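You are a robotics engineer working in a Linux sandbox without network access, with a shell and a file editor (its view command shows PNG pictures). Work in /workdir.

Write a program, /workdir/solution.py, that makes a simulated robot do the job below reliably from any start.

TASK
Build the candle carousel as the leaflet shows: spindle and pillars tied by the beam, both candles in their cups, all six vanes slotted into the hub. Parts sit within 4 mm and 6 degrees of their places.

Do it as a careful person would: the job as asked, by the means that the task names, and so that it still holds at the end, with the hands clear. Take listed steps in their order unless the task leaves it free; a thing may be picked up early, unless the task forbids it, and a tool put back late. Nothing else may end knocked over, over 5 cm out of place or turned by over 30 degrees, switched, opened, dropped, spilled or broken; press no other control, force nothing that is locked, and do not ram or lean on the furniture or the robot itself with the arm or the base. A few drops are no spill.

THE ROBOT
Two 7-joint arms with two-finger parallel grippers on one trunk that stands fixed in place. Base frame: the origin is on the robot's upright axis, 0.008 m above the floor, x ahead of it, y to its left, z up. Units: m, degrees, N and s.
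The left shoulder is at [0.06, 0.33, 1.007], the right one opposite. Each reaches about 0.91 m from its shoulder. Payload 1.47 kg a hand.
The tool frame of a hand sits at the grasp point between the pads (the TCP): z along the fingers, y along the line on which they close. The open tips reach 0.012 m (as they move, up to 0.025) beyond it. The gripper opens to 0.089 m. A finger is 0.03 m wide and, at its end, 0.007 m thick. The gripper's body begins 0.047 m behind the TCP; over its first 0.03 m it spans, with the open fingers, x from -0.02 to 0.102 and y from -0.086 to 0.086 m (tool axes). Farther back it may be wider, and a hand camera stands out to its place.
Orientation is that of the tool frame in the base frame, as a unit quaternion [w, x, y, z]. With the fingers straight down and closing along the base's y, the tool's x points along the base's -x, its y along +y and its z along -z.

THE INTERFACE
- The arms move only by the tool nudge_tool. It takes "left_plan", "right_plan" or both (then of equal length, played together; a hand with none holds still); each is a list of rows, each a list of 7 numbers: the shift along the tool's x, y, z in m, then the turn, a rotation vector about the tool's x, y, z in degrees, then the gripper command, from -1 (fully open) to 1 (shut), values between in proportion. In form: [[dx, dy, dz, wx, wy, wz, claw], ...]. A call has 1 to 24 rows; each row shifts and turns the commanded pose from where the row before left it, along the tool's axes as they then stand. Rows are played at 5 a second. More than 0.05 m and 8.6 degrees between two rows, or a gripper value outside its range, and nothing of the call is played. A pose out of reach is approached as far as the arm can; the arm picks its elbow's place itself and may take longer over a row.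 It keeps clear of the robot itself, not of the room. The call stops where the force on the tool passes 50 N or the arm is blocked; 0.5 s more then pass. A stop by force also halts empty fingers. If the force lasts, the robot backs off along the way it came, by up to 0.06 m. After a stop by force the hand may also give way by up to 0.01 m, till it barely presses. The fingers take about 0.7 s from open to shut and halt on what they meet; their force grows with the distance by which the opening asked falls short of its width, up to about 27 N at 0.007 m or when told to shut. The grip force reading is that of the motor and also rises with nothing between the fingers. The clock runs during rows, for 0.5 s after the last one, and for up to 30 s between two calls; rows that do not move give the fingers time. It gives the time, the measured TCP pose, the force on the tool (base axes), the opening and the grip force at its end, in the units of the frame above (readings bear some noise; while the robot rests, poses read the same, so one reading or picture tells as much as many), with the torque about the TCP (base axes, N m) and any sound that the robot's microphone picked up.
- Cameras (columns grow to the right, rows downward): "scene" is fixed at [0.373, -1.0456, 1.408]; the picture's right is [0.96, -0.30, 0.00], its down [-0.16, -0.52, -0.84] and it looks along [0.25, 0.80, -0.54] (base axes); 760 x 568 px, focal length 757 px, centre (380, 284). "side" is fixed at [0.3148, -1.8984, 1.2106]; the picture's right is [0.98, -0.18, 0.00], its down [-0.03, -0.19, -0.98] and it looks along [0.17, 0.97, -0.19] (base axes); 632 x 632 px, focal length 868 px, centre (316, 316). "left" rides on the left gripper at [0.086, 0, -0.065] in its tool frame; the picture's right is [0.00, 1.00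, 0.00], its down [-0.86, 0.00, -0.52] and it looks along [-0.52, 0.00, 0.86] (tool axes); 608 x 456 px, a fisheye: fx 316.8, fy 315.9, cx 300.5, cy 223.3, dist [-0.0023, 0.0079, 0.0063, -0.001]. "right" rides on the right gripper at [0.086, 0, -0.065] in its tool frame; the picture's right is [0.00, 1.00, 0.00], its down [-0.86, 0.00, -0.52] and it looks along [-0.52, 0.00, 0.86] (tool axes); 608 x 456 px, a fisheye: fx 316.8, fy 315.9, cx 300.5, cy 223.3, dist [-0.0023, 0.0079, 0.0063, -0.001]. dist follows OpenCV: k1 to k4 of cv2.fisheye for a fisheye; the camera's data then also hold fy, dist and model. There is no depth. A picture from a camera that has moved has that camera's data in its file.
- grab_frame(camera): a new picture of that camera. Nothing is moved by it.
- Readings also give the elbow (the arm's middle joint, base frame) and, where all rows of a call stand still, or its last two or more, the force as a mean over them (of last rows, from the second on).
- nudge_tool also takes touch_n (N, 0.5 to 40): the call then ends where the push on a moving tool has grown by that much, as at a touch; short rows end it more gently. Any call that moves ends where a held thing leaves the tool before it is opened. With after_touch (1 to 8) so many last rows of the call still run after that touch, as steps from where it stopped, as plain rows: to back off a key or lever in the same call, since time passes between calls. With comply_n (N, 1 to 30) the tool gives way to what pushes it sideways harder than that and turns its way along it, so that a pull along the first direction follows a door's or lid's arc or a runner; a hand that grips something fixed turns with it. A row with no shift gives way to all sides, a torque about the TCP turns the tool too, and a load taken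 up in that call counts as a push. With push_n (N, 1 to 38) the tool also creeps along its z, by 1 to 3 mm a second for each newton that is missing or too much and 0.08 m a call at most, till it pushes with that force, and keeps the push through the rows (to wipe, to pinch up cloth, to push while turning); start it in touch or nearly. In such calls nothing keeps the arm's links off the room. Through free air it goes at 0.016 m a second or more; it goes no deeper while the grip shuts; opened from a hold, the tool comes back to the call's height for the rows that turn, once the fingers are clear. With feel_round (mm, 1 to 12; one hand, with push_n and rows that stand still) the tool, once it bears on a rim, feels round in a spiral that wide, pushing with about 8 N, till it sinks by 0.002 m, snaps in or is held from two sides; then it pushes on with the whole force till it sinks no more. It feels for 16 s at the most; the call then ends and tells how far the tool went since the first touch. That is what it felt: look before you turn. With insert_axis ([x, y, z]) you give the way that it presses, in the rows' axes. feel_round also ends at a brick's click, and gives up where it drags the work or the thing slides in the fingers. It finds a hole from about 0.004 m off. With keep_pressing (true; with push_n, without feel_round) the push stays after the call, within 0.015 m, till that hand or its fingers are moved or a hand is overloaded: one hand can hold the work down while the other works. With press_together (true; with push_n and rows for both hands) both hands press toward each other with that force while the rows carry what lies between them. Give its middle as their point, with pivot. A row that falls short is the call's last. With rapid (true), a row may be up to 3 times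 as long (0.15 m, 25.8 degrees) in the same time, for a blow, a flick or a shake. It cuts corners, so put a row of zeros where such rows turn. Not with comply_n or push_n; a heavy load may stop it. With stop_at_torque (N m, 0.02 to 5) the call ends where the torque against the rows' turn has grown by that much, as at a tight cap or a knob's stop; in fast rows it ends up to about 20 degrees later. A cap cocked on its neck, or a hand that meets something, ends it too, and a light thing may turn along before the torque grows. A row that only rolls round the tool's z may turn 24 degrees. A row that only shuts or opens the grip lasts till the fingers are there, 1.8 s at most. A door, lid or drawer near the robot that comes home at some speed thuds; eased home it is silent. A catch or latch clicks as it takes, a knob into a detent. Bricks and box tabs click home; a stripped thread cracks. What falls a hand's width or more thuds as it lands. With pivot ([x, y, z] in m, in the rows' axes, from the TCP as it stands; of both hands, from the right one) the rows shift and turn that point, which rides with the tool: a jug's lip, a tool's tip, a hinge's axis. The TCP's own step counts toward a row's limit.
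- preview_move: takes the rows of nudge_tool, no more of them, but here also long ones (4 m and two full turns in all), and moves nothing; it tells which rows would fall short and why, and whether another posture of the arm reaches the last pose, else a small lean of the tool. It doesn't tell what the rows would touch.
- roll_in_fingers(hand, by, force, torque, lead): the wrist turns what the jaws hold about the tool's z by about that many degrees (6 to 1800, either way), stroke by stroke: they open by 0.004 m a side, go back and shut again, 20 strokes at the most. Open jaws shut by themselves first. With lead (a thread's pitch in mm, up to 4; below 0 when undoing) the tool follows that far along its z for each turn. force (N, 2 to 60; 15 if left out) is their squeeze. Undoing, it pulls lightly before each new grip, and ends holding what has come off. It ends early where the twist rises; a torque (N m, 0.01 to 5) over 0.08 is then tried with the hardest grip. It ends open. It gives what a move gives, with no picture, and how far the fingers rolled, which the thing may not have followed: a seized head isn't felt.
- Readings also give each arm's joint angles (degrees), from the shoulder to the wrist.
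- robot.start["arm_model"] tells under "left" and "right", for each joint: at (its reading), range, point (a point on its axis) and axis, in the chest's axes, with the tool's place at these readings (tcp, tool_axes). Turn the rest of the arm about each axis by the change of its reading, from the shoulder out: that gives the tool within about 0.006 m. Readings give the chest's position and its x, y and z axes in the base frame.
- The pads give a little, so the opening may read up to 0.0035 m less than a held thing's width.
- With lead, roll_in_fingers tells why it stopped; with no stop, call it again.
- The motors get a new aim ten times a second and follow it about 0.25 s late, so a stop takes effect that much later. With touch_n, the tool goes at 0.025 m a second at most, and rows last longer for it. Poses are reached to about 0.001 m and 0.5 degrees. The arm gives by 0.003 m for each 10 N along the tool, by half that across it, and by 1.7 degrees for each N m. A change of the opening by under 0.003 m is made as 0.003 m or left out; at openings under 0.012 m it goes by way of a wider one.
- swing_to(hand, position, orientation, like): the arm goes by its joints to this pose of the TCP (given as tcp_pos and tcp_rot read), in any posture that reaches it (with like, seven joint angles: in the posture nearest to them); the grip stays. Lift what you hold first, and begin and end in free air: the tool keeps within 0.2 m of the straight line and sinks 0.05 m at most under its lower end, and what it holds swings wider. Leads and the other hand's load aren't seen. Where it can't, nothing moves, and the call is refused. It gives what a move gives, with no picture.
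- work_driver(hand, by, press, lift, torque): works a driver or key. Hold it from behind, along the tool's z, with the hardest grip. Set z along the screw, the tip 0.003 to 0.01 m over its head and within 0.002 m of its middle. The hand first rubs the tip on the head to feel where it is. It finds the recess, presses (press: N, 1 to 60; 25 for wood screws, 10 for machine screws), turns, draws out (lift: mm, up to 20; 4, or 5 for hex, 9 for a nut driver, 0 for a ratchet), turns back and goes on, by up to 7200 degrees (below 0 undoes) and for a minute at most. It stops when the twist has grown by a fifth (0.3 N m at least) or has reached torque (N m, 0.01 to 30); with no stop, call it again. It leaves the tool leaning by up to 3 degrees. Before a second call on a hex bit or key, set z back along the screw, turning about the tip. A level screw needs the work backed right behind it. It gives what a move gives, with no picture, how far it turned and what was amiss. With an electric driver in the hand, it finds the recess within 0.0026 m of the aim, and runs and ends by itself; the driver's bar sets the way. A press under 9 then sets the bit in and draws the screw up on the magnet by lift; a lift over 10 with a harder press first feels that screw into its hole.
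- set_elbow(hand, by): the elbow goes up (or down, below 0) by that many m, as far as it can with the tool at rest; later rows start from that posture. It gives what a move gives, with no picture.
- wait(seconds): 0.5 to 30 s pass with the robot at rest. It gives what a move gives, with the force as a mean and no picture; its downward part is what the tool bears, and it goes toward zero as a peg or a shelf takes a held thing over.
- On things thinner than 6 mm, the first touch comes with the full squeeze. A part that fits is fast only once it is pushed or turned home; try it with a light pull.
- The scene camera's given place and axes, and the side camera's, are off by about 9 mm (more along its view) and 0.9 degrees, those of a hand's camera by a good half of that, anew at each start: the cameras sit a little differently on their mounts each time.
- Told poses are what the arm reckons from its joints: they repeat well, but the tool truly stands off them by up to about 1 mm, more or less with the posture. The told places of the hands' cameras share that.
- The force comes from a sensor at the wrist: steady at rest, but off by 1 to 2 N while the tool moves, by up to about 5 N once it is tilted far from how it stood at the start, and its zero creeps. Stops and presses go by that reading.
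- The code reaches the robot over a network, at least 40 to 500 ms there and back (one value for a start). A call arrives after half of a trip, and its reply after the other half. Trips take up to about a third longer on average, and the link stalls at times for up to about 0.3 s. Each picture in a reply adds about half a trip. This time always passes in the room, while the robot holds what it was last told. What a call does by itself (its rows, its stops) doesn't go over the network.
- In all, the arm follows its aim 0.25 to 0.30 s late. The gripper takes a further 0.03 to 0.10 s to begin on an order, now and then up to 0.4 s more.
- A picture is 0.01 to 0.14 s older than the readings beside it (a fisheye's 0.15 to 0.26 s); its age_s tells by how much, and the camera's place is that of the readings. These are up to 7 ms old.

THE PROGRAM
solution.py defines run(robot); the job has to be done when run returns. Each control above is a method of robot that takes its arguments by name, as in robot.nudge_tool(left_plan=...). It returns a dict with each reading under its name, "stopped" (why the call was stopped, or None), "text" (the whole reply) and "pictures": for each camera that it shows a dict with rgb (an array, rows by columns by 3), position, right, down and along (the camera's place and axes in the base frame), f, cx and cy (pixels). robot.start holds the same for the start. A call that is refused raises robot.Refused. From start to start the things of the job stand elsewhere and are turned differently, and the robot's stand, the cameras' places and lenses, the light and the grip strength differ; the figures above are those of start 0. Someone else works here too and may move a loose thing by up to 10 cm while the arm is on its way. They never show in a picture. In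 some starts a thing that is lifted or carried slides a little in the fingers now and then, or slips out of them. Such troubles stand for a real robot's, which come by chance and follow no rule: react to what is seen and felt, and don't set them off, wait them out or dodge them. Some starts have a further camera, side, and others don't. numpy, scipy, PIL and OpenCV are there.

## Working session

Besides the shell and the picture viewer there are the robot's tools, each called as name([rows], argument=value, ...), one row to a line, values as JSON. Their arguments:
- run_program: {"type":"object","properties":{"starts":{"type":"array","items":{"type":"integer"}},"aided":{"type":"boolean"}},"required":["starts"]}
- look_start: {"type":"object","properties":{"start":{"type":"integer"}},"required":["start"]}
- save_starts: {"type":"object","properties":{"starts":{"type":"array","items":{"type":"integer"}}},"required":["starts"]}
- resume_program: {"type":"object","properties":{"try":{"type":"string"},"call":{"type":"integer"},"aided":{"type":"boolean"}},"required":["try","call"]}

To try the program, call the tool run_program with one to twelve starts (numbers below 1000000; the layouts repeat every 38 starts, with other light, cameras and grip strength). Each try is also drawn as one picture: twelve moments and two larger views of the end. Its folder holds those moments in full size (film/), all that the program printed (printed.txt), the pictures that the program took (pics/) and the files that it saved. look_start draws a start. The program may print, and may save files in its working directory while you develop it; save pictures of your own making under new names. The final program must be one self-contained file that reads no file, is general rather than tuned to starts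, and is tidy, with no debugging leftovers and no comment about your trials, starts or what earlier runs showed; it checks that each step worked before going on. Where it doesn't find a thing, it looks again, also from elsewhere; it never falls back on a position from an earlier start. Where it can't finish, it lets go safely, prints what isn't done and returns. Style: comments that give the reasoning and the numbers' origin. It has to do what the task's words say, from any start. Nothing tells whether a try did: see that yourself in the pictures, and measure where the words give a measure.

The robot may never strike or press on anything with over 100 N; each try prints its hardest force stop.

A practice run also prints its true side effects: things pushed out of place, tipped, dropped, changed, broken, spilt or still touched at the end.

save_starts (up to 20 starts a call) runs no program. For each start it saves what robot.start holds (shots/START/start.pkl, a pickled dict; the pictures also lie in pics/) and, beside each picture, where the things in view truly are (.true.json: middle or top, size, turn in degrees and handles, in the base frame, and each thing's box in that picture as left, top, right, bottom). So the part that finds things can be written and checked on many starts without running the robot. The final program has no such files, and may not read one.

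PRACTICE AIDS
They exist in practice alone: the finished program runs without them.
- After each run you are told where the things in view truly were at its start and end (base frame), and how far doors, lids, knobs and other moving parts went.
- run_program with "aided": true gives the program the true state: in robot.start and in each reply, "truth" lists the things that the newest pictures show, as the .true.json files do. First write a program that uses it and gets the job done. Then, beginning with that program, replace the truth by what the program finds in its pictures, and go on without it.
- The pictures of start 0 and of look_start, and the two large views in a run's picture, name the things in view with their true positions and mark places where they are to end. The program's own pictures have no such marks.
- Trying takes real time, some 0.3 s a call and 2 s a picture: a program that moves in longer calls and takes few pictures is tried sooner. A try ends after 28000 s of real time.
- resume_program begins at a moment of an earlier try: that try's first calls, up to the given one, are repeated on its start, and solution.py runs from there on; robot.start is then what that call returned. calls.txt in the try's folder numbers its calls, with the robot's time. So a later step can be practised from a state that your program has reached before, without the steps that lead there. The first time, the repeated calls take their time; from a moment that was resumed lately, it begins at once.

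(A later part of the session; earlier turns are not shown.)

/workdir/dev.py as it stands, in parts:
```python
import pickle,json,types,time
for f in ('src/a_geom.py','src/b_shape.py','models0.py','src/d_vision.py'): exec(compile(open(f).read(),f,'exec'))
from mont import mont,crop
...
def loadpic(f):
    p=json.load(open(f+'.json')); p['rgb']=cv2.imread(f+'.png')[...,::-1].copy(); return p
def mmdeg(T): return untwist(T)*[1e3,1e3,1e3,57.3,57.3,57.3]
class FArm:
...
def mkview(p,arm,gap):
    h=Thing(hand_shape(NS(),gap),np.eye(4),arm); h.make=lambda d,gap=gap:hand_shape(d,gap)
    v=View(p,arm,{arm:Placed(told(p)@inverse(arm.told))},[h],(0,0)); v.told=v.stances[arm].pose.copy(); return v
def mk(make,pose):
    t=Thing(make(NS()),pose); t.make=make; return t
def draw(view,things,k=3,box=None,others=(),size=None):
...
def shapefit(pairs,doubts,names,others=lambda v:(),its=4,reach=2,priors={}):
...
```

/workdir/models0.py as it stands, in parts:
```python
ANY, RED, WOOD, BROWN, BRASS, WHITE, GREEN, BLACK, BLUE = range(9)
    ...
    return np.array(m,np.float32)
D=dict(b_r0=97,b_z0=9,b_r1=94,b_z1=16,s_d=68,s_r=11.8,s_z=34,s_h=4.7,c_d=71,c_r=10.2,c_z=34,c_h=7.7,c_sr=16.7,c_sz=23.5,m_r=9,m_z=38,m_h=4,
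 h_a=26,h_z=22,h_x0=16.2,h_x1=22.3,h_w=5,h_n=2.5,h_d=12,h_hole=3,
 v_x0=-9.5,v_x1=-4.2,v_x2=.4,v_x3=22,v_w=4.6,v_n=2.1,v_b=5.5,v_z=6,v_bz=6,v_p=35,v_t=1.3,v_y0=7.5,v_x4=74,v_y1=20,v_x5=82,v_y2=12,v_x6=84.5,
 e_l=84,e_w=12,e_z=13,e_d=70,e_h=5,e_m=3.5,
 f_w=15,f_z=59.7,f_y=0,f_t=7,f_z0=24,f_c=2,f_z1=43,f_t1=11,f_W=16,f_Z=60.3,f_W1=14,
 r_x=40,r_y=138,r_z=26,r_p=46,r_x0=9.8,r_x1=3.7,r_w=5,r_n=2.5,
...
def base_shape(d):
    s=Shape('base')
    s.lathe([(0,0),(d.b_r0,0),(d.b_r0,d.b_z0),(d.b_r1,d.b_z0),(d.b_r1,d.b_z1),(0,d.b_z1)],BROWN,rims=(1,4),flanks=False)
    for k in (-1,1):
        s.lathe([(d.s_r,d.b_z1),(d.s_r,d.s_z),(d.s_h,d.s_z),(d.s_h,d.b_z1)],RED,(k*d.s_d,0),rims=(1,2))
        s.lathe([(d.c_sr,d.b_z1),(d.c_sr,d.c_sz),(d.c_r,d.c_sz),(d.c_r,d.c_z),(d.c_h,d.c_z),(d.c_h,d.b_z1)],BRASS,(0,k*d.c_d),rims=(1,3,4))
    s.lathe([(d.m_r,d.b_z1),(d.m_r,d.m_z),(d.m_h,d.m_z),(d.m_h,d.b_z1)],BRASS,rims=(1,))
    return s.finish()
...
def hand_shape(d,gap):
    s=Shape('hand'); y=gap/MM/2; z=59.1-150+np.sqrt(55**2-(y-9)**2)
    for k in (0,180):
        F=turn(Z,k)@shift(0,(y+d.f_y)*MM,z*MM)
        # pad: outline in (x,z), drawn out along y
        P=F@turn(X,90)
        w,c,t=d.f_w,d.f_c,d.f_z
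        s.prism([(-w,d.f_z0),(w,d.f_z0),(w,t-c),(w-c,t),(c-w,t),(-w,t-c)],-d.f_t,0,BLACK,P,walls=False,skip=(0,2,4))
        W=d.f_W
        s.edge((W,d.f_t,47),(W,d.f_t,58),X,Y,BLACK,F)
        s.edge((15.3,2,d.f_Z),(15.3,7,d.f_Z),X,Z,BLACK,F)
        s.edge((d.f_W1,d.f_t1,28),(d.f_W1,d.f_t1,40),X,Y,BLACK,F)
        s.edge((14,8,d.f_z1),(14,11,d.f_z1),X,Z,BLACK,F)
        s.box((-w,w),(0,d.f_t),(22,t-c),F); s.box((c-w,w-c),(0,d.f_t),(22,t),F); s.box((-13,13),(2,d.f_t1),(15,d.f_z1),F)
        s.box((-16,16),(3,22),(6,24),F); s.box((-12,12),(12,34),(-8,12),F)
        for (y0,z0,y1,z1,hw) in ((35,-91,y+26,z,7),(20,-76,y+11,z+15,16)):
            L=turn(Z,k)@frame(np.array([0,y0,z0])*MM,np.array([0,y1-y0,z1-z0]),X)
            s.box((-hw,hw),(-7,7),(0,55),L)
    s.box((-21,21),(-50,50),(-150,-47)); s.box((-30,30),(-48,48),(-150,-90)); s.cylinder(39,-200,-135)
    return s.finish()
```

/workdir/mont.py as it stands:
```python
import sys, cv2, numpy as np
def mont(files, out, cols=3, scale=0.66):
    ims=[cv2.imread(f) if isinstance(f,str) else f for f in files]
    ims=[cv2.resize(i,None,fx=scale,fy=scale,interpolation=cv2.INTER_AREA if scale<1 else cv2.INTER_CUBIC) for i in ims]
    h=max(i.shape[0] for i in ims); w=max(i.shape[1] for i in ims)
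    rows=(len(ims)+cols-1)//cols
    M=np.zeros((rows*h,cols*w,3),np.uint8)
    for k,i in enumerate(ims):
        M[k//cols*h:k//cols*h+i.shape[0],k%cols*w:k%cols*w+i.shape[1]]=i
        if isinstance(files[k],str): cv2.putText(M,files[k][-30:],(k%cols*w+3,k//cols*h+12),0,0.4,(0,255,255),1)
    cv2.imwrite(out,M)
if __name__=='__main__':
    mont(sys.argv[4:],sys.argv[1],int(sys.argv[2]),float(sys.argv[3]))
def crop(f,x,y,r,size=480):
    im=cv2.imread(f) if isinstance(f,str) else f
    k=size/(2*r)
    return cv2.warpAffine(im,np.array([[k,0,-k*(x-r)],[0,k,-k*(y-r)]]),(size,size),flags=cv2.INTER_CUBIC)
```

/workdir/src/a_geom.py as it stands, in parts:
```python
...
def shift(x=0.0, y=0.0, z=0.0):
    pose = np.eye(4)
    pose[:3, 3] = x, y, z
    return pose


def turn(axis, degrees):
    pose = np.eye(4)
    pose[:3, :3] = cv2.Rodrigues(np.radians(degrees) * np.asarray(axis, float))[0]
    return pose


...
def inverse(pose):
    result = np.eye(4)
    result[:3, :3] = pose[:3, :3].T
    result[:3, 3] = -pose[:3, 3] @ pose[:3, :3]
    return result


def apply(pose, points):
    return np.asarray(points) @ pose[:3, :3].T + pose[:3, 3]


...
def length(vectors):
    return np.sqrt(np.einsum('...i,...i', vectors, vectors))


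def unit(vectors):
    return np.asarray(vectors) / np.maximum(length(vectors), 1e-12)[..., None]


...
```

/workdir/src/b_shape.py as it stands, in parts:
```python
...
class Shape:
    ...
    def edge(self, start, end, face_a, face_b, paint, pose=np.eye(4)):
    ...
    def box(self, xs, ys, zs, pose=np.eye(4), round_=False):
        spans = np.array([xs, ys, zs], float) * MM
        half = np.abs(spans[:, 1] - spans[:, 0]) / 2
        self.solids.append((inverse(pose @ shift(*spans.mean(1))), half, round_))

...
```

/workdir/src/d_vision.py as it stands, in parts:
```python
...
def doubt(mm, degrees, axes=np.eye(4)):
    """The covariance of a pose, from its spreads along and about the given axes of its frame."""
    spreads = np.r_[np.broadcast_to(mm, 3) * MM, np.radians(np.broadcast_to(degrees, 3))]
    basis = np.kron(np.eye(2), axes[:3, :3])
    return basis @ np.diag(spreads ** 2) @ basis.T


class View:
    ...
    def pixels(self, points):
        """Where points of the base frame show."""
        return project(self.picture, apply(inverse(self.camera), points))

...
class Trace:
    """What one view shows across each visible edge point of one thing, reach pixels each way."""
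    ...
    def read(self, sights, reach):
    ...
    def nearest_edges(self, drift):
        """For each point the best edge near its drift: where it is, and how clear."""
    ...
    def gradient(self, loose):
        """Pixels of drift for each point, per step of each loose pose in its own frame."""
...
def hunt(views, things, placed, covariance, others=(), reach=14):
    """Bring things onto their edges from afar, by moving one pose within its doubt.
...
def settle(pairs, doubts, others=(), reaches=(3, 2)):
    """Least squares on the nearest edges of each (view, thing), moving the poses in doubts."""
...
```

View /workdir/v/a.png

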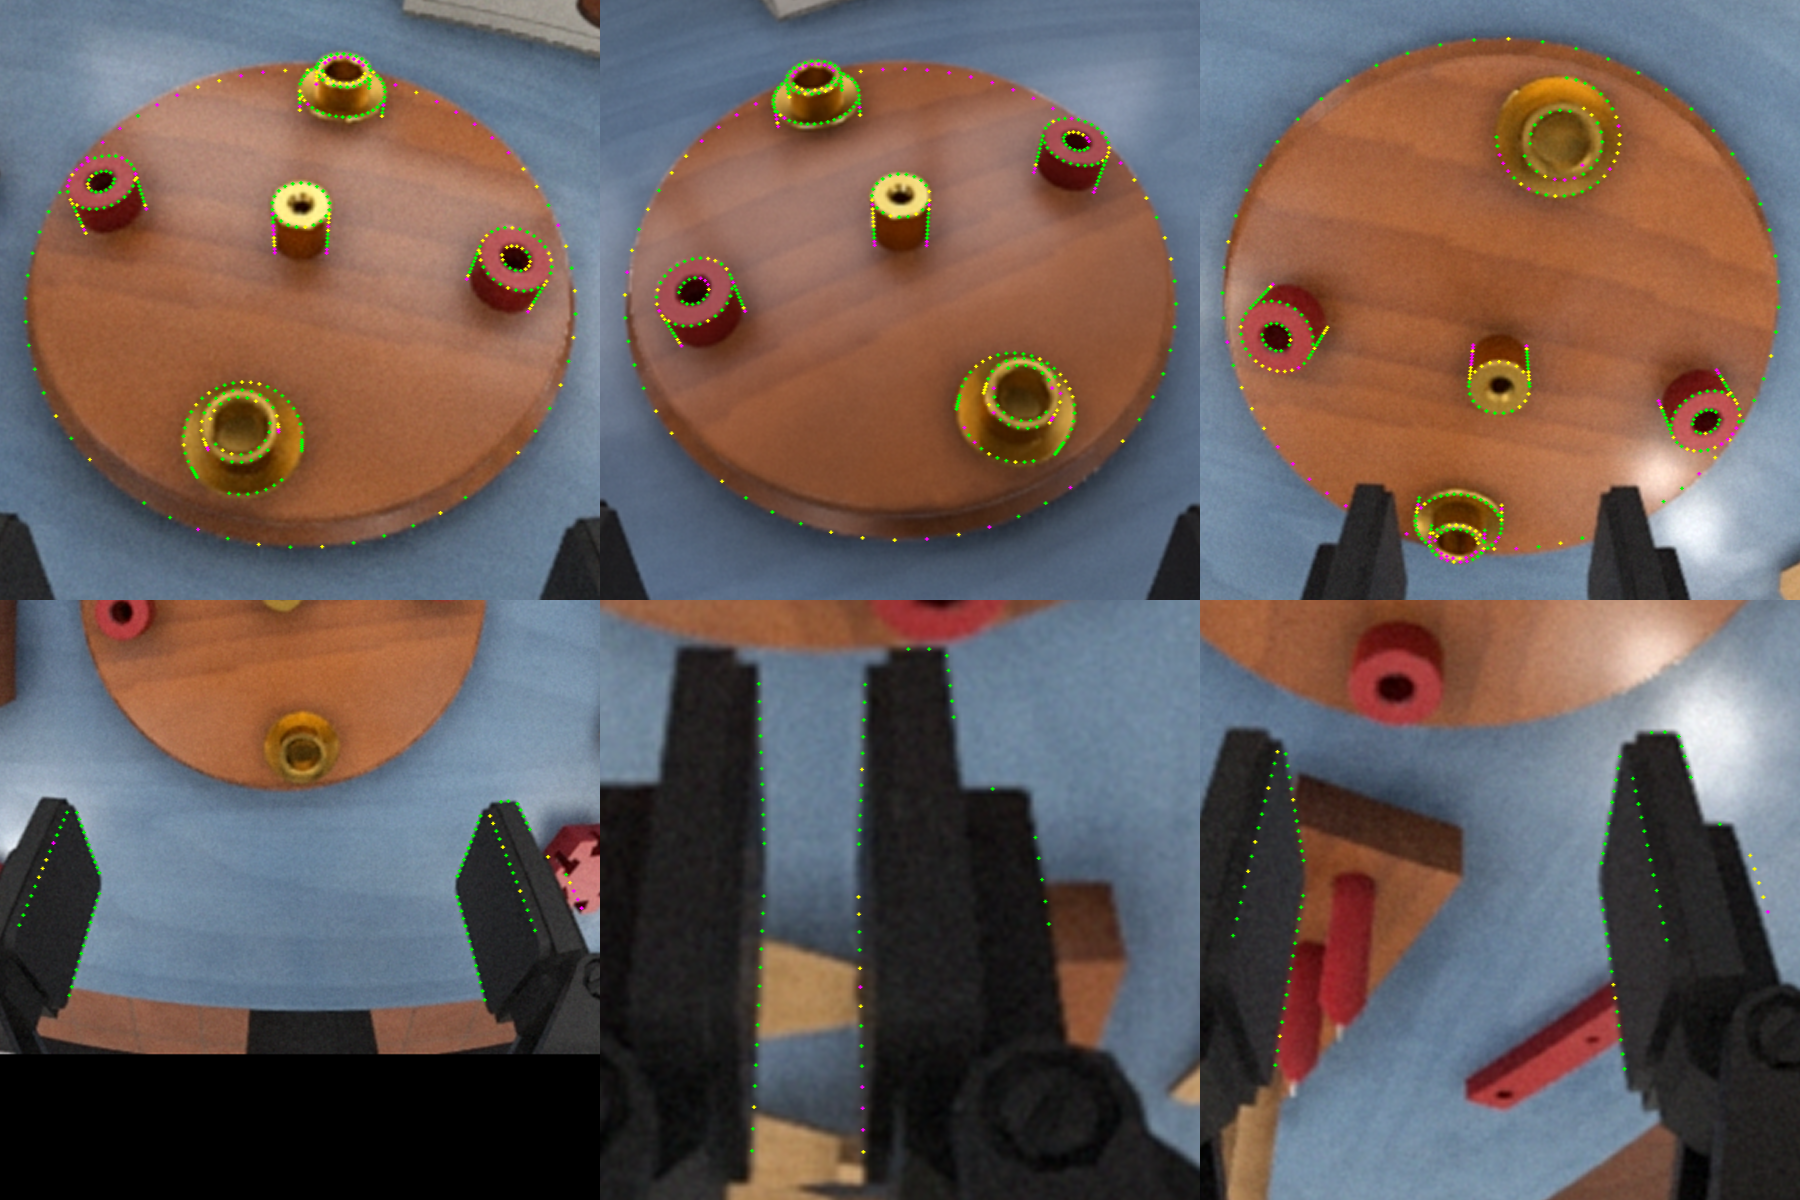

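```bash
cd /workdir && python3 - <<'E'
s=open('models0.py').read()
s=s.replace("b_r0=97,b_z0=9,b_r1=94,b_z1=16,s_d=68,s_r=11.8,s_z=34,s_h=4.7,c_d=71,","b_r0=97,b_z0=10,b_r1=92,b_z1=19,s_d=68,s_r=11.8,s_z=34,s_h=4.7,c_d=71,")
s=s.replace("rims=(1,4),flanks","rims=(1,2,4),flanks")
a=s.index("        s.edge((W,d.f_t,47)"); b=s.index("        s.box((-w,w),(0,d.f_t)")
s=s[:a]+'''        for g in (-1,1):
            s.edge((g*W,d.f_t,47),(g*W,d.f_t,57),g*X,Y,BLACK,F)
            s.edge((g*15.3,2,d.f_Z),(g*15.3,7,d.f_Z),g*X,Z,BLACK,F)
            s.edge((g*14,8,d.f_z1),(g*14,11,d.f_z1),g*X,Z,BLACK,F)
'''+s[b:]
s=s.replace("f_w=15,f_z=59.7,f_y=0,f_t=7,","f_w=14.6,f_z=59.5,f_y=0,f_t=6.8,")
open('models0.py','w').write(s)
E
cat > t2.py <<'E'
from dev import *
S={}
pairs=[];doubts={};pri={};oth={}
def tp(t,dz): return shift(*t['centre'])@turn(Z,t['yaw'])@shift(0,0,-dz)
def add(th,vs,db,hu=doubt(1,(.1,.1,.5))):
    pri[th]=th.pose.copy(); doubts[th]=db; hunt(vs,[th],th,hu,reach=8)
    for v in vs: pairs.append((v,th)); doubts[v.stances[v.arm]]=doubt(.3,.05); pri[v.stances[v.arm]]=v.told; oth.setdefault(v,[]).append(th)
    return th
def tr(log,i,n): return max((t for t in log[i]['truth'] if n in t['name']),key=lambda t:t['centre'][2])
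flat=doubt(.4,(.01,.01,1))
for s,bp in ((3,shift(.565,.042,.7323)@turn(Z,-83)),(11,shift(.581,-.04,.7403)@turn(Z,-81)),(0,shift(.583,-.128,.7317)@turn(Z,5))):
    arms={h:FArm(s,h) for h in (('left','right') if s else ('right',))}
    if s:
        log=pickle.load(open(f'runs/006_start{s}/log.pkl','rb'))
        V=[mkview(l['pic'],arms[l['hand']],l['rep'][l['hand']+'_finger_gap']) for l in log]; VB=V[:9]
    else:
        V={n:mkview(loadpic(f'runs/003_start0/pics/{n:03d}_right'),arms['right'],.0889) for n in (5,7,10,12,15,17,20,22,25)}; VB=[V[n] for n in (5,7,22,25)]
    base=mk(base_shape,bp); T={}; S[s]=(arms,V,T)
    for a in arms.values():
        vs=[v for v in VB if v.arm is a]
        hunt(vs,[base],a.mount,doubt(3,.5),reach=20)
        settle([(v,base) for v in vs]+[(v,v.hands[0]) for v in vs],{a.mount:doubt(3,.5)},reaches=(4,3,2))
        doubts[a.mount]=doubt(5,1)
    T['base']=add(base,VB,flat); pairs+=[(v,v.hands[0]) for v in VB]
names=[n for n in D if n[0] in 'bscm' and n not in('m_h',)]+'f_w f_z f_y f_t f_z1 f_W f_Z'.split()
shapefit(pairs,doubts,names,reach=3,priors=pri);shapefit(pairs,doubts,names,priors=pri)
for s in (3,11):
    arms,V,T=S[s]; log=pickle.load(open(f'runs/006_start{s}/log.pkl','rb'))
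    T['hub']=add(mk(hub_shape,tp(tr(log,12,'hub'),.011)),V[10:13],flat)
    T['beam']=add(mk(beam_shape,tp(tr(log,20,'beam'),.0065)),[V[i] for i in (20,27,34,19,26)],flat)
    for n,mkk,h,ii in (('pillar',pillar_shape,.083,(19,21,23)),('candle',candle_shape,.036,(26,30)),('spindle',spindle_shape,.1,(33,35,37))):
        for i in ii: T[n,i]=add(mk(mkk,tp(tr(log,i,n),h)),[V[i]],doubt(.4,(.3,.3,.01)),doubt(1,(.5,.5,.01)))
arms,V,T=S[3];log=pickle.load(open(f'runs/006_start3/log.pkl','rb'))
T['sp']=add(mk(spindle_shape,shift(.704,.468,.7323)),[V[31],V[32]],flat)
for k,(x,y) in enumerate(((.546,.246),(.542,.201))): T['c',k]=add(mk(candle_shape,shift(x,y,.7373)),[V[24],V[25],V[18],V[2]],flat)
T['p']=add(mk(pillar_shape,shift(.5505,.291,.7423)),[V[24],V[17],V[18]],flat)
arms,V,T=S[0]
T['hub']=add(mk(hub_shape,shift(.488,-.378,.7317)@turn(Z,140)),[V[5],V[20]],flat)
T['rail']=add(mk(rail_shape,shift(.7,-.423,.7317)@turn(Z,175)@shift(.02)),[V[n] for n in (10,12,15,17,20)],flat)
T['v0']=add(mk(vane_shape,shift(.548,-.473,.738)@turn(Z,98)@turn(Y,4)@turn(X,-34)@shift(-.0375)),[V[n] for n in (10,12,15,20)],doubt(1,2),doubt(1,1))
T['v1']=add(mk(vane_shape,shift(.637,-.486,.750)@turn(Z,175)@turn(Y,3)@shift(-.0375)),[V[n] for n in (10,12,15,17,20)],doubt(1,1),doubt(1,1))
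T['v2']=add(mk(vane_shape,shift(.641,-.441,.750)@turn(Z,175)@turn(Y,3)@shift(-.0375)),[V[n] for n in (10,12,15,17,20)],doubt(1,1),doubt(1,1))
names+=[n for n in D if n[0] in 'hvrepkd' and n not in 'h_d h_hole'.split()]
o=lambda v:oth[v]
shapefit(pairs,doubts,names,o,reach=4,priors=pri);shapefit(pairs,doubts,names,o,its=6,priors=pri)
for s,(arms,V,T) in S.items():
    for a in arms.values(): print(a.name,a.mount.pose[:3,3]*1e3,mmdeg(inverse(a.told)@a.mount.pose))
for k in ('v0','v1','v2'): print(T[k].pose[:3,3]*1e3,Rotation.from_matrix(T[k].pose[:3,:3]).as_euler('ZYX',degrees=True),mmdeg(inverse(T['rail'].pose)@T[k].pose))
json.dump(D,open('D.json','w'))
_,V3,T3=S[3]
mont([draw(V[10],[T['v0']],size=480),draw(V[12],[T['v0']],size=480),draw(V[20],[T['v1']],others=[T['rail']],size=480),draw(V[5],[T['hub']],size=480),draw(V[25],[T['base']],size=480),draw(V3[21],[T3['pillar',21]],size=480),draw(V3[35],[T3['spindle',35]],size=480),draw(V3[25],[T3['c',0],T3['c',1]],size=480)],'v/a.png',4,1)
E
time python3 t2.py | tail -11
```

```text
b_r0=97.27(0.07) b_z0=6.54(0.10) b_r1=92.26(0.07) b_z1=15.55(0.10) s_d=68.27(0.05) s_r=11.81(0.01) s_z=30.94(0.09) s_h=4.64(0.02) c_d=71.29(0.05) c_r=10.13(0.01) c_z=30.60(0.09) c_h=7.67(0.02) c_sr=16.46(0.01) c_sz=21.43(0.09) m_r=8.76(0.01) m_z=35.08(0.09) f_w=14.61(0.01) f_z=59.42(0.11) f_y=0.10(0.01) f_t=6.79(0.02) f_z1=43.38(0.11) f_W=16.03(0.04) f_Z=58.98(0.11) h_a=25.86(0.03) h_z=21.80(0.05) h_x0=15.78(0.02) h_x1=22.19(0.04) h_w=5.27(0.02) h_n=2.85(0.02) v_x0=-9.95(0.42) v_x1=-4.29(0.42) v_x2=0.39(0.41) v_x3=23.78(0.41) v_w=4.75(0.04) v_n=2.56(0.04) v_b=5.93(0.01) v_z=5.91(0.04) v_bz=5.65(0.02) v_p=34.58(0.15) v_t=1.22(0.02) v_y0=7.92(0.03) v_x4=74.10(0.41) v_y1=19.78(0.04) v_x5=81.97(0.41) v_y2=12.01(0.08) v_x6=84.08(0.41) e_l=83.78(0.08) e_w=11.90(0.03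) e_z=12.53(0.09) e_d=67.98(0.09) e_h=4.21(0.05) e_m=2.61(0.07) r_x=39.77(0.07) r_y=138.38(0.18) r_z=25.78(0.08) r_p=46.22(0.06) r_x0=10.23(0.06) r_x1=3.85(0.07) r_w=5.09(0.04) r_n=2.66(0.05) p_peg=4.34(0.04) p_z1=12.36(0.07) p_col=8.97(0.02) p_z2=19.06(0.27) p_r1=6.97(0.03) p_r2=7.00(0.02) p_r3=6.84(0.03) p_z3=142.53(1.20) p_z4=153.41(0.14) p_peg2=4.49(0.03) p_z5=165.47(0.14) k_r=6.81(0.01) k_z=63.67(0.22) d_pin=2.00(0.11) d_z0=22.97(0.11) d_z1=27.51(0.11) d_r=43.72(0.05) d_s=6.45(0.02) d_z2=135.97(0.29) d_n=2.46(0.02) d_z3=199.10(0.21)
{'base': 0.317, 'hand': 0.124, 'hub': 0.147, 'beam': 0.118, 'pillar': 0.291, 'candle': 0.23, 'spindle': 0.303, 'rail': 0.155, 'vane': 0.154}
b_r0=97.27(0.08) b_z0=6.81(0.11) b_r1=92.13(0.08) b_z1=15.78(0.11) s_d=68.25(0.05) s_r=11.82(0.01) s_z=31.08(0.10) s_h=4.63(0.02) c_d=71.32(0.05) c_r=10.17(0.01) c_z=30.85(0.10) c_h=7.76(0.02) c_sr=16.45(0.01) c_sz=21.64(0.10) m_r=8.79(0.01) m_z=35.27(0.11) f_w=14.61(0.01) f_z=59.41(0.11) f_y=0.10(0.01) f_t=6.78(0.02) f_z1=43.45(0.11) f_W=16.04(0.04) f_Z=58.97(0.11) h_a=25.88(0.03) h_z=21.80(0.05) h_x0=15.80(0.02) h_x1=22.20(0.04) h_w=5.27(0.02) h_n=2.85(0.02) v_x0=-9.95(0.42) v_x1=-4.24(0.42) v_x2=0.36(0.41) v_x3=23.81(0.41) v_w=4.79(0.04) v_n=2.58(0.05) v_b=5.94(0.02) v_z=5.89(0.05) v_bz=5.65(0.03) v_p=34.76(0.16) v_t=1.25(0.02) v_y0=7.91(0.03) v_x4=74.13(0.41) v_y1=19.84(0.04) v_x5=82.05(0.41) v_y2=12.02(0.09) v_x6=84.12(0.41) e_l=83.76(0.08) e_w=11.92(0.04) e_z=12.58(0.10) e_d=67.99(0.10) e_h=4.21(0.05) e_m=2.62(0.07) r_x=39.78(0.07) r_y=138.41(0.18) r_z=25.76(0.08) r_p=46.24(0.06) r_x0=10.36(0.06) r_x1=3.84(0.08) r_w=5.02(0.06) r_n=2.60(0.06) p_peg=4.29(0.04) p_z1=12.47(0.07) p_col=8.97(0.02) p_z2=19.04(0.33) p_r1=6.95(0.03) p_r2=6.99(0.02) p_r3=6.97(0.03) p_z3=141.75(1.28) p_z4=153.38(0.16) p_peg2=4.52(0.03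) p_z5=165.46(0.15) k_r=6.78(0.02) k_z=63.70(0.26) d_pin=2.01(0.13) d_z0=23.27(0.13) d_z1=27.76(0.13) d_r=43.74(0.05) d_s=6.48(0.02) d_z2=133.91(0.27) d_n=2.47(0.02) d_z3=199.04(0.21)
left [ 79.33   0.3  -59.17] [ 0.    4.4   7.36  0.13  0.54 -0.54]
right [ 86.9    0.67 -61.8 ] [ 0.67 -3.39  3.68 -0.06 -0.39 -0.45]
left [ 86.54  -4.4  -62.6 ] [-4.47  0.21  0.95  0.51 -0.14 -0.06]
right [ 85.92  -1.07 -63.2 ] [-0.86 -1.55  2.92  0.29  0.35 -0.08]
right [ 91.93   4.26 -67.88] [ 4.46 -4.38 -4.28 -0.22  0.04 -0.06]
[ 553.76 -510.36  742.8 ] [ 98.4    6.54 -33.26] [118.19 100.2   10.93 -23.76  27.41 -72.28]
[ 673.96 -490.08  751.97] [175.05   3.     0.05] [ 0.25 69.38 20.11  0.04  3.    0.12]
[ 678.04 -444.17  751.94] [175.01   3.04  -0.06] [ 0.25 23.29 20.09 -0.07  3.04  0.08]
real	0m54.044s
user	1m34.745s
sys	0m1.089s
```

View /workdir/v/a.png

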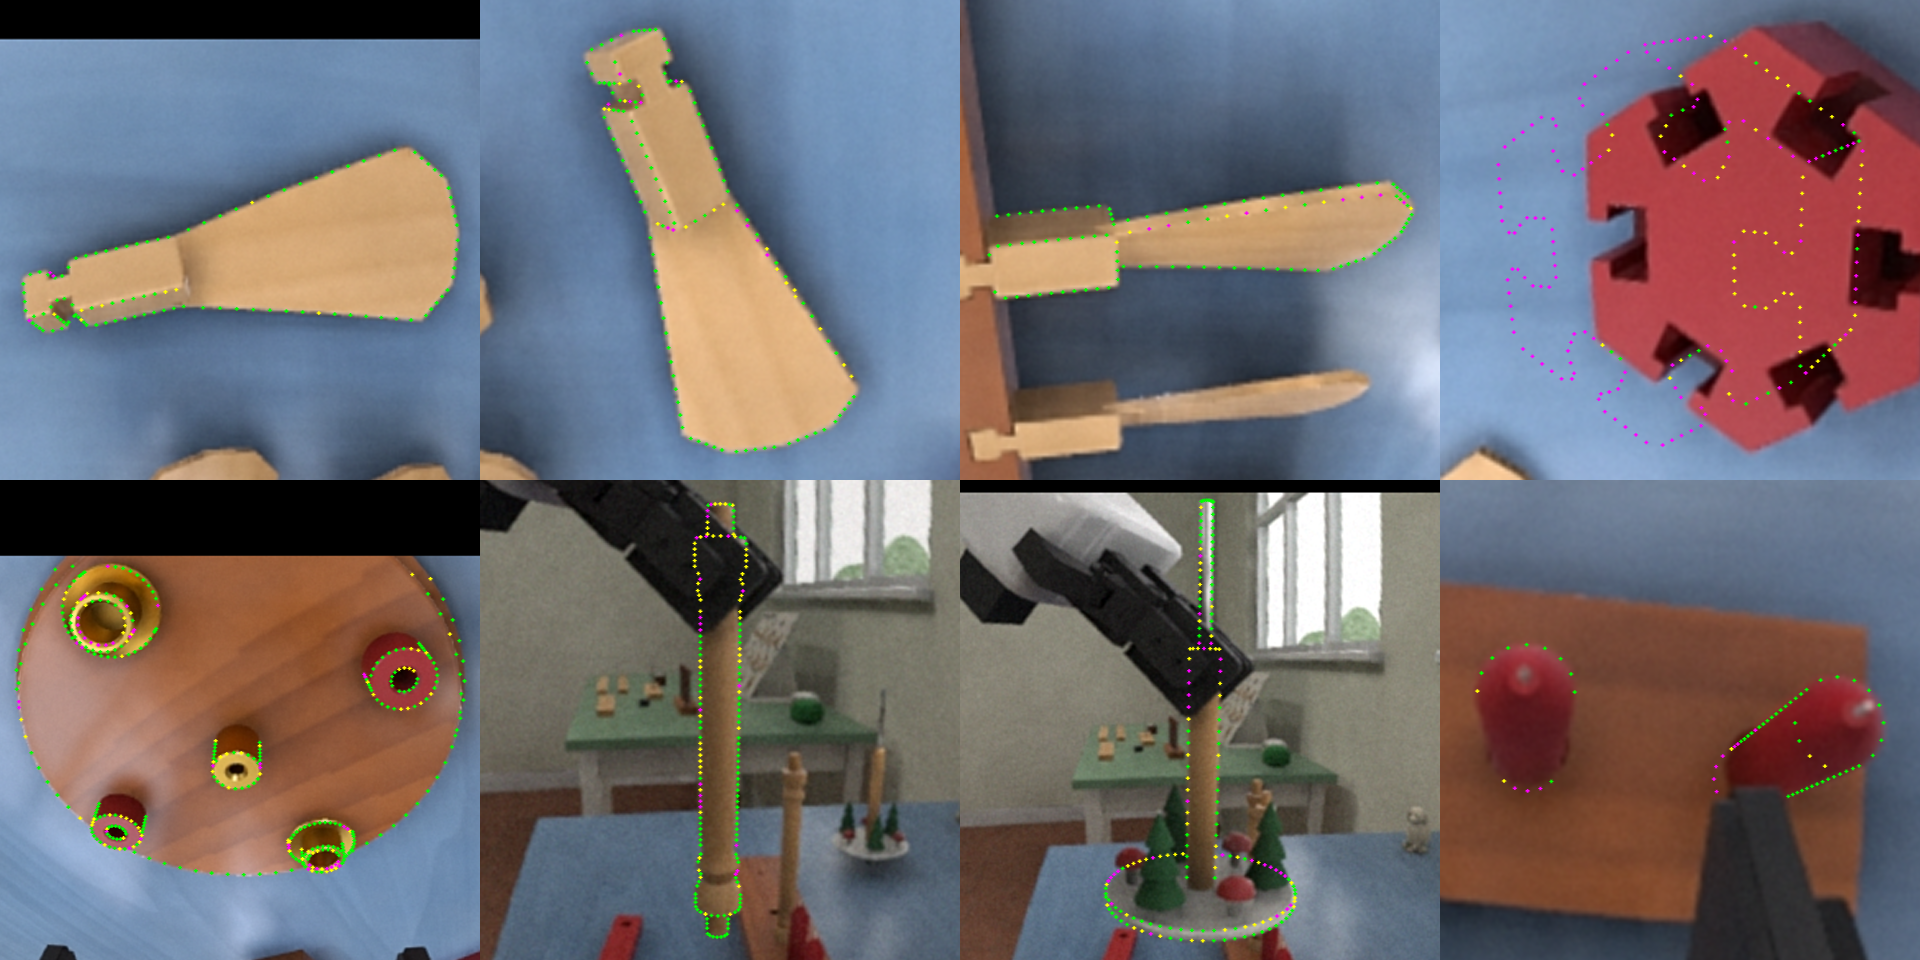

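```bash
cd /workdir && cat > t3.py <<'E'
s=open('t2.py').read()
s=s[:s.index("names=[n for")].replace("S={}","S={};D.update(json.load(open('D.json')));D.update(s_d=68,c_d=71,b_r0=97)")
s=s.replace("flat=doubt(.4,(.01,.01,1))","flat=doubt((.4,.4,3),(.5,.5,1))")
exec(s)
names=[n for n in D if n[0] in 'bscm' and n not in('m_h','s_d')]+'f_w f_z f_y f_t f_z1 f_W f_Z'.split()
shapefit(pairs,doubts,names,its=12,reach=2,priors=pri)
for s,(arms,V,T) in S.items(): print(mmdeg(inverse(pri[T['base']])@T['base'].pose))
import collections
R=collections.defaultdict(list)
for v,t in pairs:
    if t.shape.name!='base': continue
    tr=Trace(v,t,(),2); pl,cl=tr.nearest_edges(np.zeros(tr.count)); G=tr.gradient([t])[:,:3]*MM
    for p,e,c,f,g in zip(tr.points*1e3,pl,cl,tr.free,G):
        C=np.array([(0,0),(68,0),(-68,0),(0,71),(0,-71)]); i=0 if np.hypot(*p[:2])>90 else length(C-p[:2]).argmin()
        if c>.25: R[i,round(length(C[i]-p[:2])),bool(f)].append((e,*g,g[:2]@unit(p[:2]-C[i])))
for k in sorted(R):
    a=np.array(R[k])
    if len(a)<50: continue
    x=np.linalg.lstsq(a[:,1:],a[:,0])[0]
    print(int(k[0]),k[1:],len(a),f'{np.median(a[:,0]):.2f} mad {np.median(abs(a[:,0])):.2f} after {np.median(abs(a[:,0]-a[:,1:]@x)):.2f}',x)
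V=S[0][1]
mont([crop(V[7].picture['rgb'][...,::-1].copy(),x,y,r,450) for x,y,r in ((232,362,35),(385,378,28),(300,408,25))]+[crop(V[5].picture['rgb'][...,::-1].copy(),480,210,50,450)],'v/a.png',4,1)
E
python3 t3.py
```

```text
{'base': 0.325, 'hand': 0.127}
b_r0=96.88(0.02) b_z0=6.28(0.11) b_r1=94.34(0.03) b_z1=12.11(0.11) s_r=11.76(0.01) s_z=30.43(0.10) s_h=4.60(0.02) c_d=71.04(0.02) c_r=10.13(0.01) c_z=30.37(0.10) c_h=7.88(0.02) c_sr=16.38(0.01) c_sz=21.06(0.10) m_r=8.75(0.01) m_z=34.61(0.11) f_w=14.61(0.01) f_z=59.57(0.18) f_y=0.10(0.01) f_t=6.79(0.02) f_z1=43.06(0.19) f_W=16.03(0.04) f_Z=59.13(0.18)
[-0.03 -0.07  2.63 -0.09  0.07  0.36]
[ 0.48  0.32  2.76 -0.06 -0.12 -0.23]
[ 0.3   0.23  3.31  0.35 -0.21 -0.47]
0 (9, False) 111 0.49 mad 0.50 after 0.20 [0.04 0.07 0.11 0.33]
0 (9, True) 604 -0.04 mad 0.33 after 0.31 [ 0.01 -0.06  0.31 -0.12]
0 (94, True) 1113 0.03 mad 0.45 after 0.45 [ 0.01  0.01 -0.18  0.13]
0 (97, True) 689 0.00 mad 0.12 after 0.13 [ 0.01  0.01  0.1  -0.04]
1 (5, False) 114 0.37 mad 0.46 after 0.23 [ 0.21 -0.04 -0.3  -0.18]
1 (5, True) 159 -0.11 mad 0.27 after 0.25 [ 0.08 -0.05  0.08  0.2 ]
1 (12, False) 178 -0.10 mad 0.24 after 0.21 [ 0.07  0.03  0.02 -0.08]
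1 (12, True) 659 0.03 mad 0.30 after 0.32 [ 0.03  0.02  0.33 -0.06]
2 (5, False) 100 0.28 mad 0.36 after 0.22 [ 0.11  0.1  -0.92  0.38]
2 (5, True) 150 -0.18 mad 0.23 after 0.19 [ 0.04 -0.03  0.1   0.17]
2 (12, False) 155 0.05 mad 0.20 after 0.18 [ 0.06  0.02 -0.01 -0.04]
2 (12, True) 561 -0.02 mad 0.38 after 0.33 [-0.01  0.02  0.42 -0.11]
3 (8, False) 137 -0.34 mad 0.89 after 0.57 [ 0.19  0.68 -1.55  0.13]
3 (8, True) 185 -0.09 mad 0.34 after 0.18 [-0.06 -0.16  0.59  0.15]
3 (10, False) 149 -0.20 mad 0.28 after 0.23 [ 0.   -0.14 -0.51 -0.38]
3 (10, True) 438 -0.12 mad 0.37 after 0.33 [-0.08 -0.12  0.47 -0.2 ]
3 (16, False) 210 -0.05 mad 0.23 after 0.24 [-0.11  0.25 -0.19  0.19]
3 (16, True) 577 -0.06 mad 0.23 after 0.24 [ 0.04 -0.02 -0.32  0.03]
4 (8, False) 159 1.15 mad 1.19 after 0.40 [ 0.15  0.43 -0.74  0.01]
4 (8, True) 197 -0.02 mad 0.32 after 0.28 [ 0.03 -0.11 -0.09  0.01]
4 (10, False) 171 0.21 mad 0.36 after 0.23 [0.14 0.18 0.33 0.16]
4 (10, True) 467 -0.14 mad 0.42 after 0.40 [ 0.02 -0.01  0.17 -0.17]
4 (16, False) 242 -0.15 mad 0.38 after 0.23 [-0.22  0.01  0.64  0.19]
4 (16, True) 610 0.08 mad 0.36 after 0.33 [ 0.    0.01 -0.14  0.06]
```

View /workdir/v/a.png

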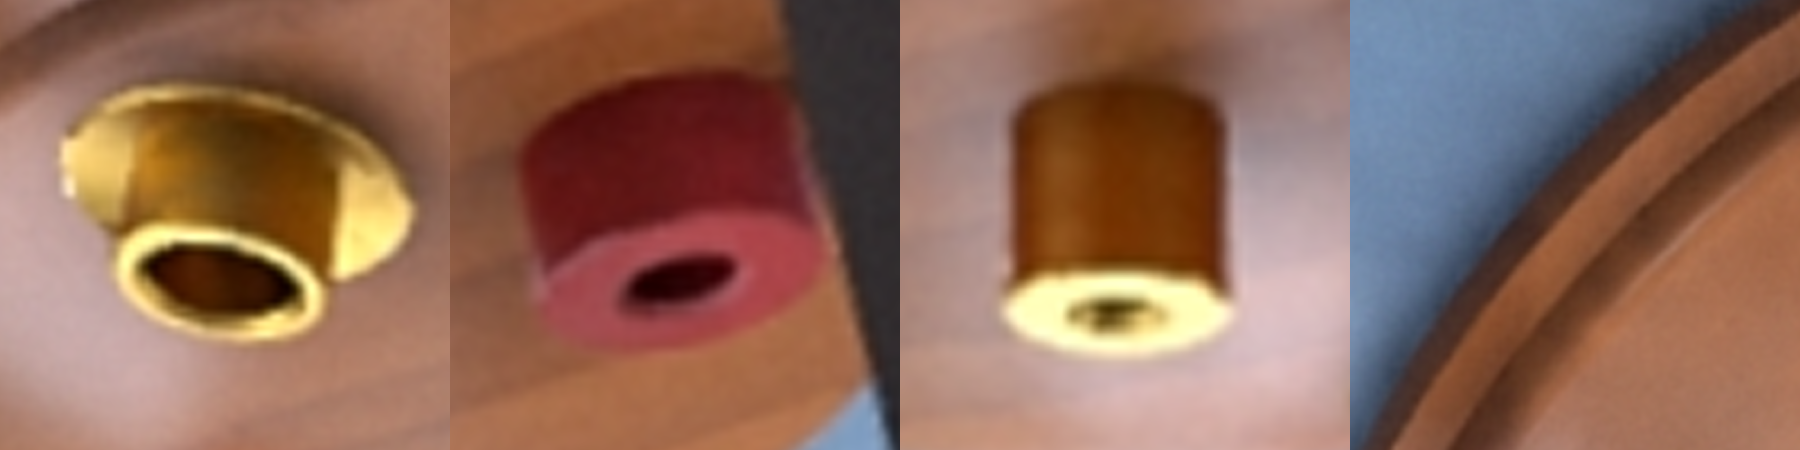

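```bash
cd /workdir && sed -i 's/s.lathe(\[(0,0),(d.b_r0,0),/s.lathe([(0,3),(d.b_r0,3),/; s/(0,k\*d.c_d),rims=(1,3,4))/(0,k*d.c_d),rims=(1,3))/' models0.py && cat > t3.py <<'E'
import sys
G=float(sys.argv[1])
s=open('t2.py').read()
s=s.replace("S={}","""S={};D.update(json.load(open('D.json')));D.update(s_d=68,c_d=71,b_r0=97,b_z0=10,b_r1=92,b_z1=19,s_z=34,c_z=34,m_z=38,c_sz=24.5,r_p=46,r_y=138,e_d=68)
import dev
_mk=mkview
def mkview(*a):
    v=_mk(*a); v.paints; v.rgb=(130*(v.rgb/130)**G/G).astype(np.float32); return v
""")
s=s.replace("flat=doubt(.4,(.01,.01,1))","flat=doubt((.4,.4,.5),(.02,.02,1))").replace("[V[5],V[20]]","[V[20]]").replace("('m_h',)","('m_h','s_d','c_d')").replace("'h_d h_hole'","'h_d h_hole r_p r_y e_d v_x6'").replace("reach=4,","reach=2,").replace("reach=3,","reach=2,")
s=s[:s.index("for s,(arms,V,T) in S.items():")]
exec(s)
print([mmdeg(inverse(pri[T['base']])@T['base'].pose)[2] for s,(arms,V,T) in S.items()])
print(np.array([mmdeg(inverse(v.told)@v.stances[v.arm].pose) for v in oth]).std(0))
E
export OMP_NUM_THREADS=1 OPENBLAS_NUM_THREADS=1; (python3 t3.py 1 | tail -4 > o1.txt &  python3 t3.py 2.2 | tail -4 > o2.txt; wait); sed 's/([0-9.]*)//g' o1.txt o2.txt
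```

```text
{'base': 0.293, 'hand': 0.126, 'hub': 0.14, 'beam': 0.116, 'pillar': 0.29, 'candle': 0.226, 'spindle': 0.293, 'rail': 0.154, 'vane': 0.154}
b_r0=96.90 b_z0=9.29 b_r1=91.72 b_z1=18.33 s_r=11.77 s_z=33.48 s_h=4.62 c_r=10.09 c_z=33.57 c_h=7.76 c_sr=16.38 c_sz=24.09 m_r=8.76 m_z=37.68 f_w=14.61 f_z=59.39 f_y=0.10 f_t=6.78 f_z1=43.42 f_W=16.03 f_Z=58.94 h_a=25.85 h_z=21.77 h_x0=15.79 h_x1=22.18 h_w=5.27 h_n=2.85 v_x0=-9.67 v_x1=-3.98 v_x2=0.60 v_x3=23.99 v_w=4.78 v_n=2.57 v_b=5.92 v_z=5.87 v_bz=5.63 v_p=34.77 v_t=1.24 v_y0=7.89 v_x4=74.16 v_y1=19.78 v_x5=82.04 v_y2=11.99 e_l=83.77 e_w=11.92 e_z=12.57 e_h=4.21 e_m=2.62 r_x=39.66 r_z=25.71 r_x0=10.33 r_x1=3.83 r_w=4.95 r_n=2.56 p_peg=4.29 p_z1=12.45 p_col=8.97 p_z2=19.32 p_r1=6.97 p_r2=6.97 p_r3=6.97 p_z3=141.07 p_z4=153.38 p_peg2=4.52 p_z5=165.46 k_r=6.78 k_z=63.65 d_pin=2.04 d_z0=23.21 d_z1=27.71 d_r=43.73 d_s=6.48 d_z2=133.79 d_n=2.46 d_z3=198.95
[np.float64(-0.22470706170762966), np.float64(-0.07390672634799422), np.float64]
[0.17 0.2  0.22 0.03 0.03 0.03]
{'base': 0.314, 'hand': 0.113, 'hub': 0.127, 'beam': 0.096, 'pillar': 0.26, 'candle': 0.266, 'spindle': 0.295, 'rail': 0.141, 'vane': 0.166}
b_r0=96.92 b_z0=9.29 b_r1=91.39 b_z1=18.55 s_r=11.65 s_z=33.56 s_h=5.37 c_r=9.89 c_z=33.29 c_h=7.76 c_sr=16.33 c_sz=23.70 m_r=8.62 m_z=37.44 f_w=14.73 f_z=59.50 f_y=-0.03 f_t=7.07 f_z1=43.62 f_W=15.91 f_Z=59.09 h_a=25.92 h_z=22.08 h_x0=15.53 h_x1=22.40 h_w=5.48 h_n=2.98 v_x0=-9.42 v_x1=-3.88 v_x2=0.88 v_x3=24.00 v_w=4.74 v_n=2.49 v_b=5.78 v_z=5.79 v_bz=5.60 v_p=34.78 v_t=1.18 v_y0=7.69 v_x4=74.34 v_y1=19.63 v_x5=82.09 v_y2=11.81 e_l=84.06 e_w=11.98 e_z=13.48 e_h=4.89 e_m=3.15 r_x=39.60 r_z=26.07 r_x0=10.36 r_x1=3.74 r_w=4.88 r_n=2.57 p_peg=4.47 p_z1=12.47 p_col=8.93 p_z2=19.58 p_r1=6.94 p_r2=7.03 p_r3=7.01 p_z3=141.86 p_z4=153.45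 p_peg2=4.46 p_z5=165.46 k_r=7.01 k_z=63.48 d_pin=2.29 d_z0=23.31 d_z1=27.57 d_r=43.62 d_s=6.44 d_z2=132.92 d_n=2.50 d_z3=198.79
[np.float64, np.float64, np.float64]
[0.16 0.21 0.21 0.03 0.03 0.03]
```

```bash
cd /workdir && cat > t4.py <<'E'
s=open('t3.py').read()
s=s[:s.index("exec(s)")]+'''s=s[:s.index("for s in (3,11):")]\nexec(s)'''
exec(s)
import collections
R=collections.defaultdict(list)
for v,t in pairs:
    if t.shape.name!='base': continue
    tr=Trace(v,t,(),2); pl,cl=tr.nearest_edges(np.zeros(tr.count)); px=v.pixels(apply(t.pose,tr.points))-[300.5,223.3]
    for p,e,c,f,g,q in zip(tr.points*1e3,pl,cl,tr.free,tr.across,px):
        C=np.array([(0,0),(68,0),(-68,0),(0,71),(0,-71)]); i=0 if np.hypot(*p[:2])>90 else length(C-p[:2]).argmin()
        if c>.25: R[int(i+1)//2,round(length(C[i]-p[:2])),bool(f),bool(p[2]>33)].append((e,*unit(g[:2]),unit(g[:2])@q/200,1))
for k in sorted(R):
    a=np.array(R[k])
    if len(a)<50: continue
    x=np.linalg.lstsq(a[:,1:],a[:,0])[0]
    print(k,len(a),f'{np.median(a[:,0]):.2f} mad {np.median(abs(a[:,0])):.2f} after {np.median(abs(a[:,0]-a[:,1:]@x)):.2f}',x)
V=S[3][1];b=S[3][2]['base']
ims=[]
for i in (0,3,4,8):
    for k in (1,-1):
        c=V[i].pixels(apply(b.pose,[k*.068,0,.03])); ims.append(draw(V[i],[b],box=(*c,30),size=400))
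mont(ims,'v/a.png',4,1)
E
python3 t4.py 1.6 | tail -14
```

```text
(0, 9, True, False) 193 -0.04 mad 0.52 after 0.59 [ 0.09  0.97  0.97 -0.3 ]
(0, 9, True, True) 349 0.02 mad 0.29 after 0.29 [-0.02  0.03 -0.07 -0.02]
(0, 92, True, False) 1153 0.02 mad 0.29 after 0.31 [0.07 0.11 0.05 0.03]
(0, 97, True, False) 817 0.01 mad 0.13 after 0.14 [ 0.01 -0.08 -0.11  0.03]
(1, 5, False, True) 215 0.52 mad 0.73 after 0.41 [-0.1  -0.35  0.2   0.28]
(1, 5, True, True) 309 -0.09 mad 0.23 after 0.19 [ 0.04  0.09  0.05 -0.13]
(1, 12, False, True) 333 -0.02 mad 0.24 after 0.23 [-0.01 -0.02  0.18 -0.04]
(1, 12, True, False) 464 0.10 mad 0.44 after 0.47 [-0.04  0.02  0.2  -0.09]
(1, 12, True, True) 701 -0.01 mad 0.32 after 0.32 [ 0.01  0.19  0.16 -0.06]
(2, 10, False, True) 312 0.09 mad 0.33 after 0.31 [-0.01 -0.13 -0.07  0.09]
(2, 10, True, False) 326 -0.48 mad 0.67 after 0.53 [ 0.06 -0.27 -0.41 -0.31]
(2, 10, True, True) 557 -0.04 mad 0.26 after 0.32 [-0.   -0.2  -0.1  -0.08]
(2, 16, False, False) 453 -0.08 mad 0.28 after 0.30 [-0.09  0.    0.17  0.08]
(2, 16, True, False) 1031 -0.01 mad 0.32 after 0.31 [-0.   -0.08 -0.14  0.03]
```

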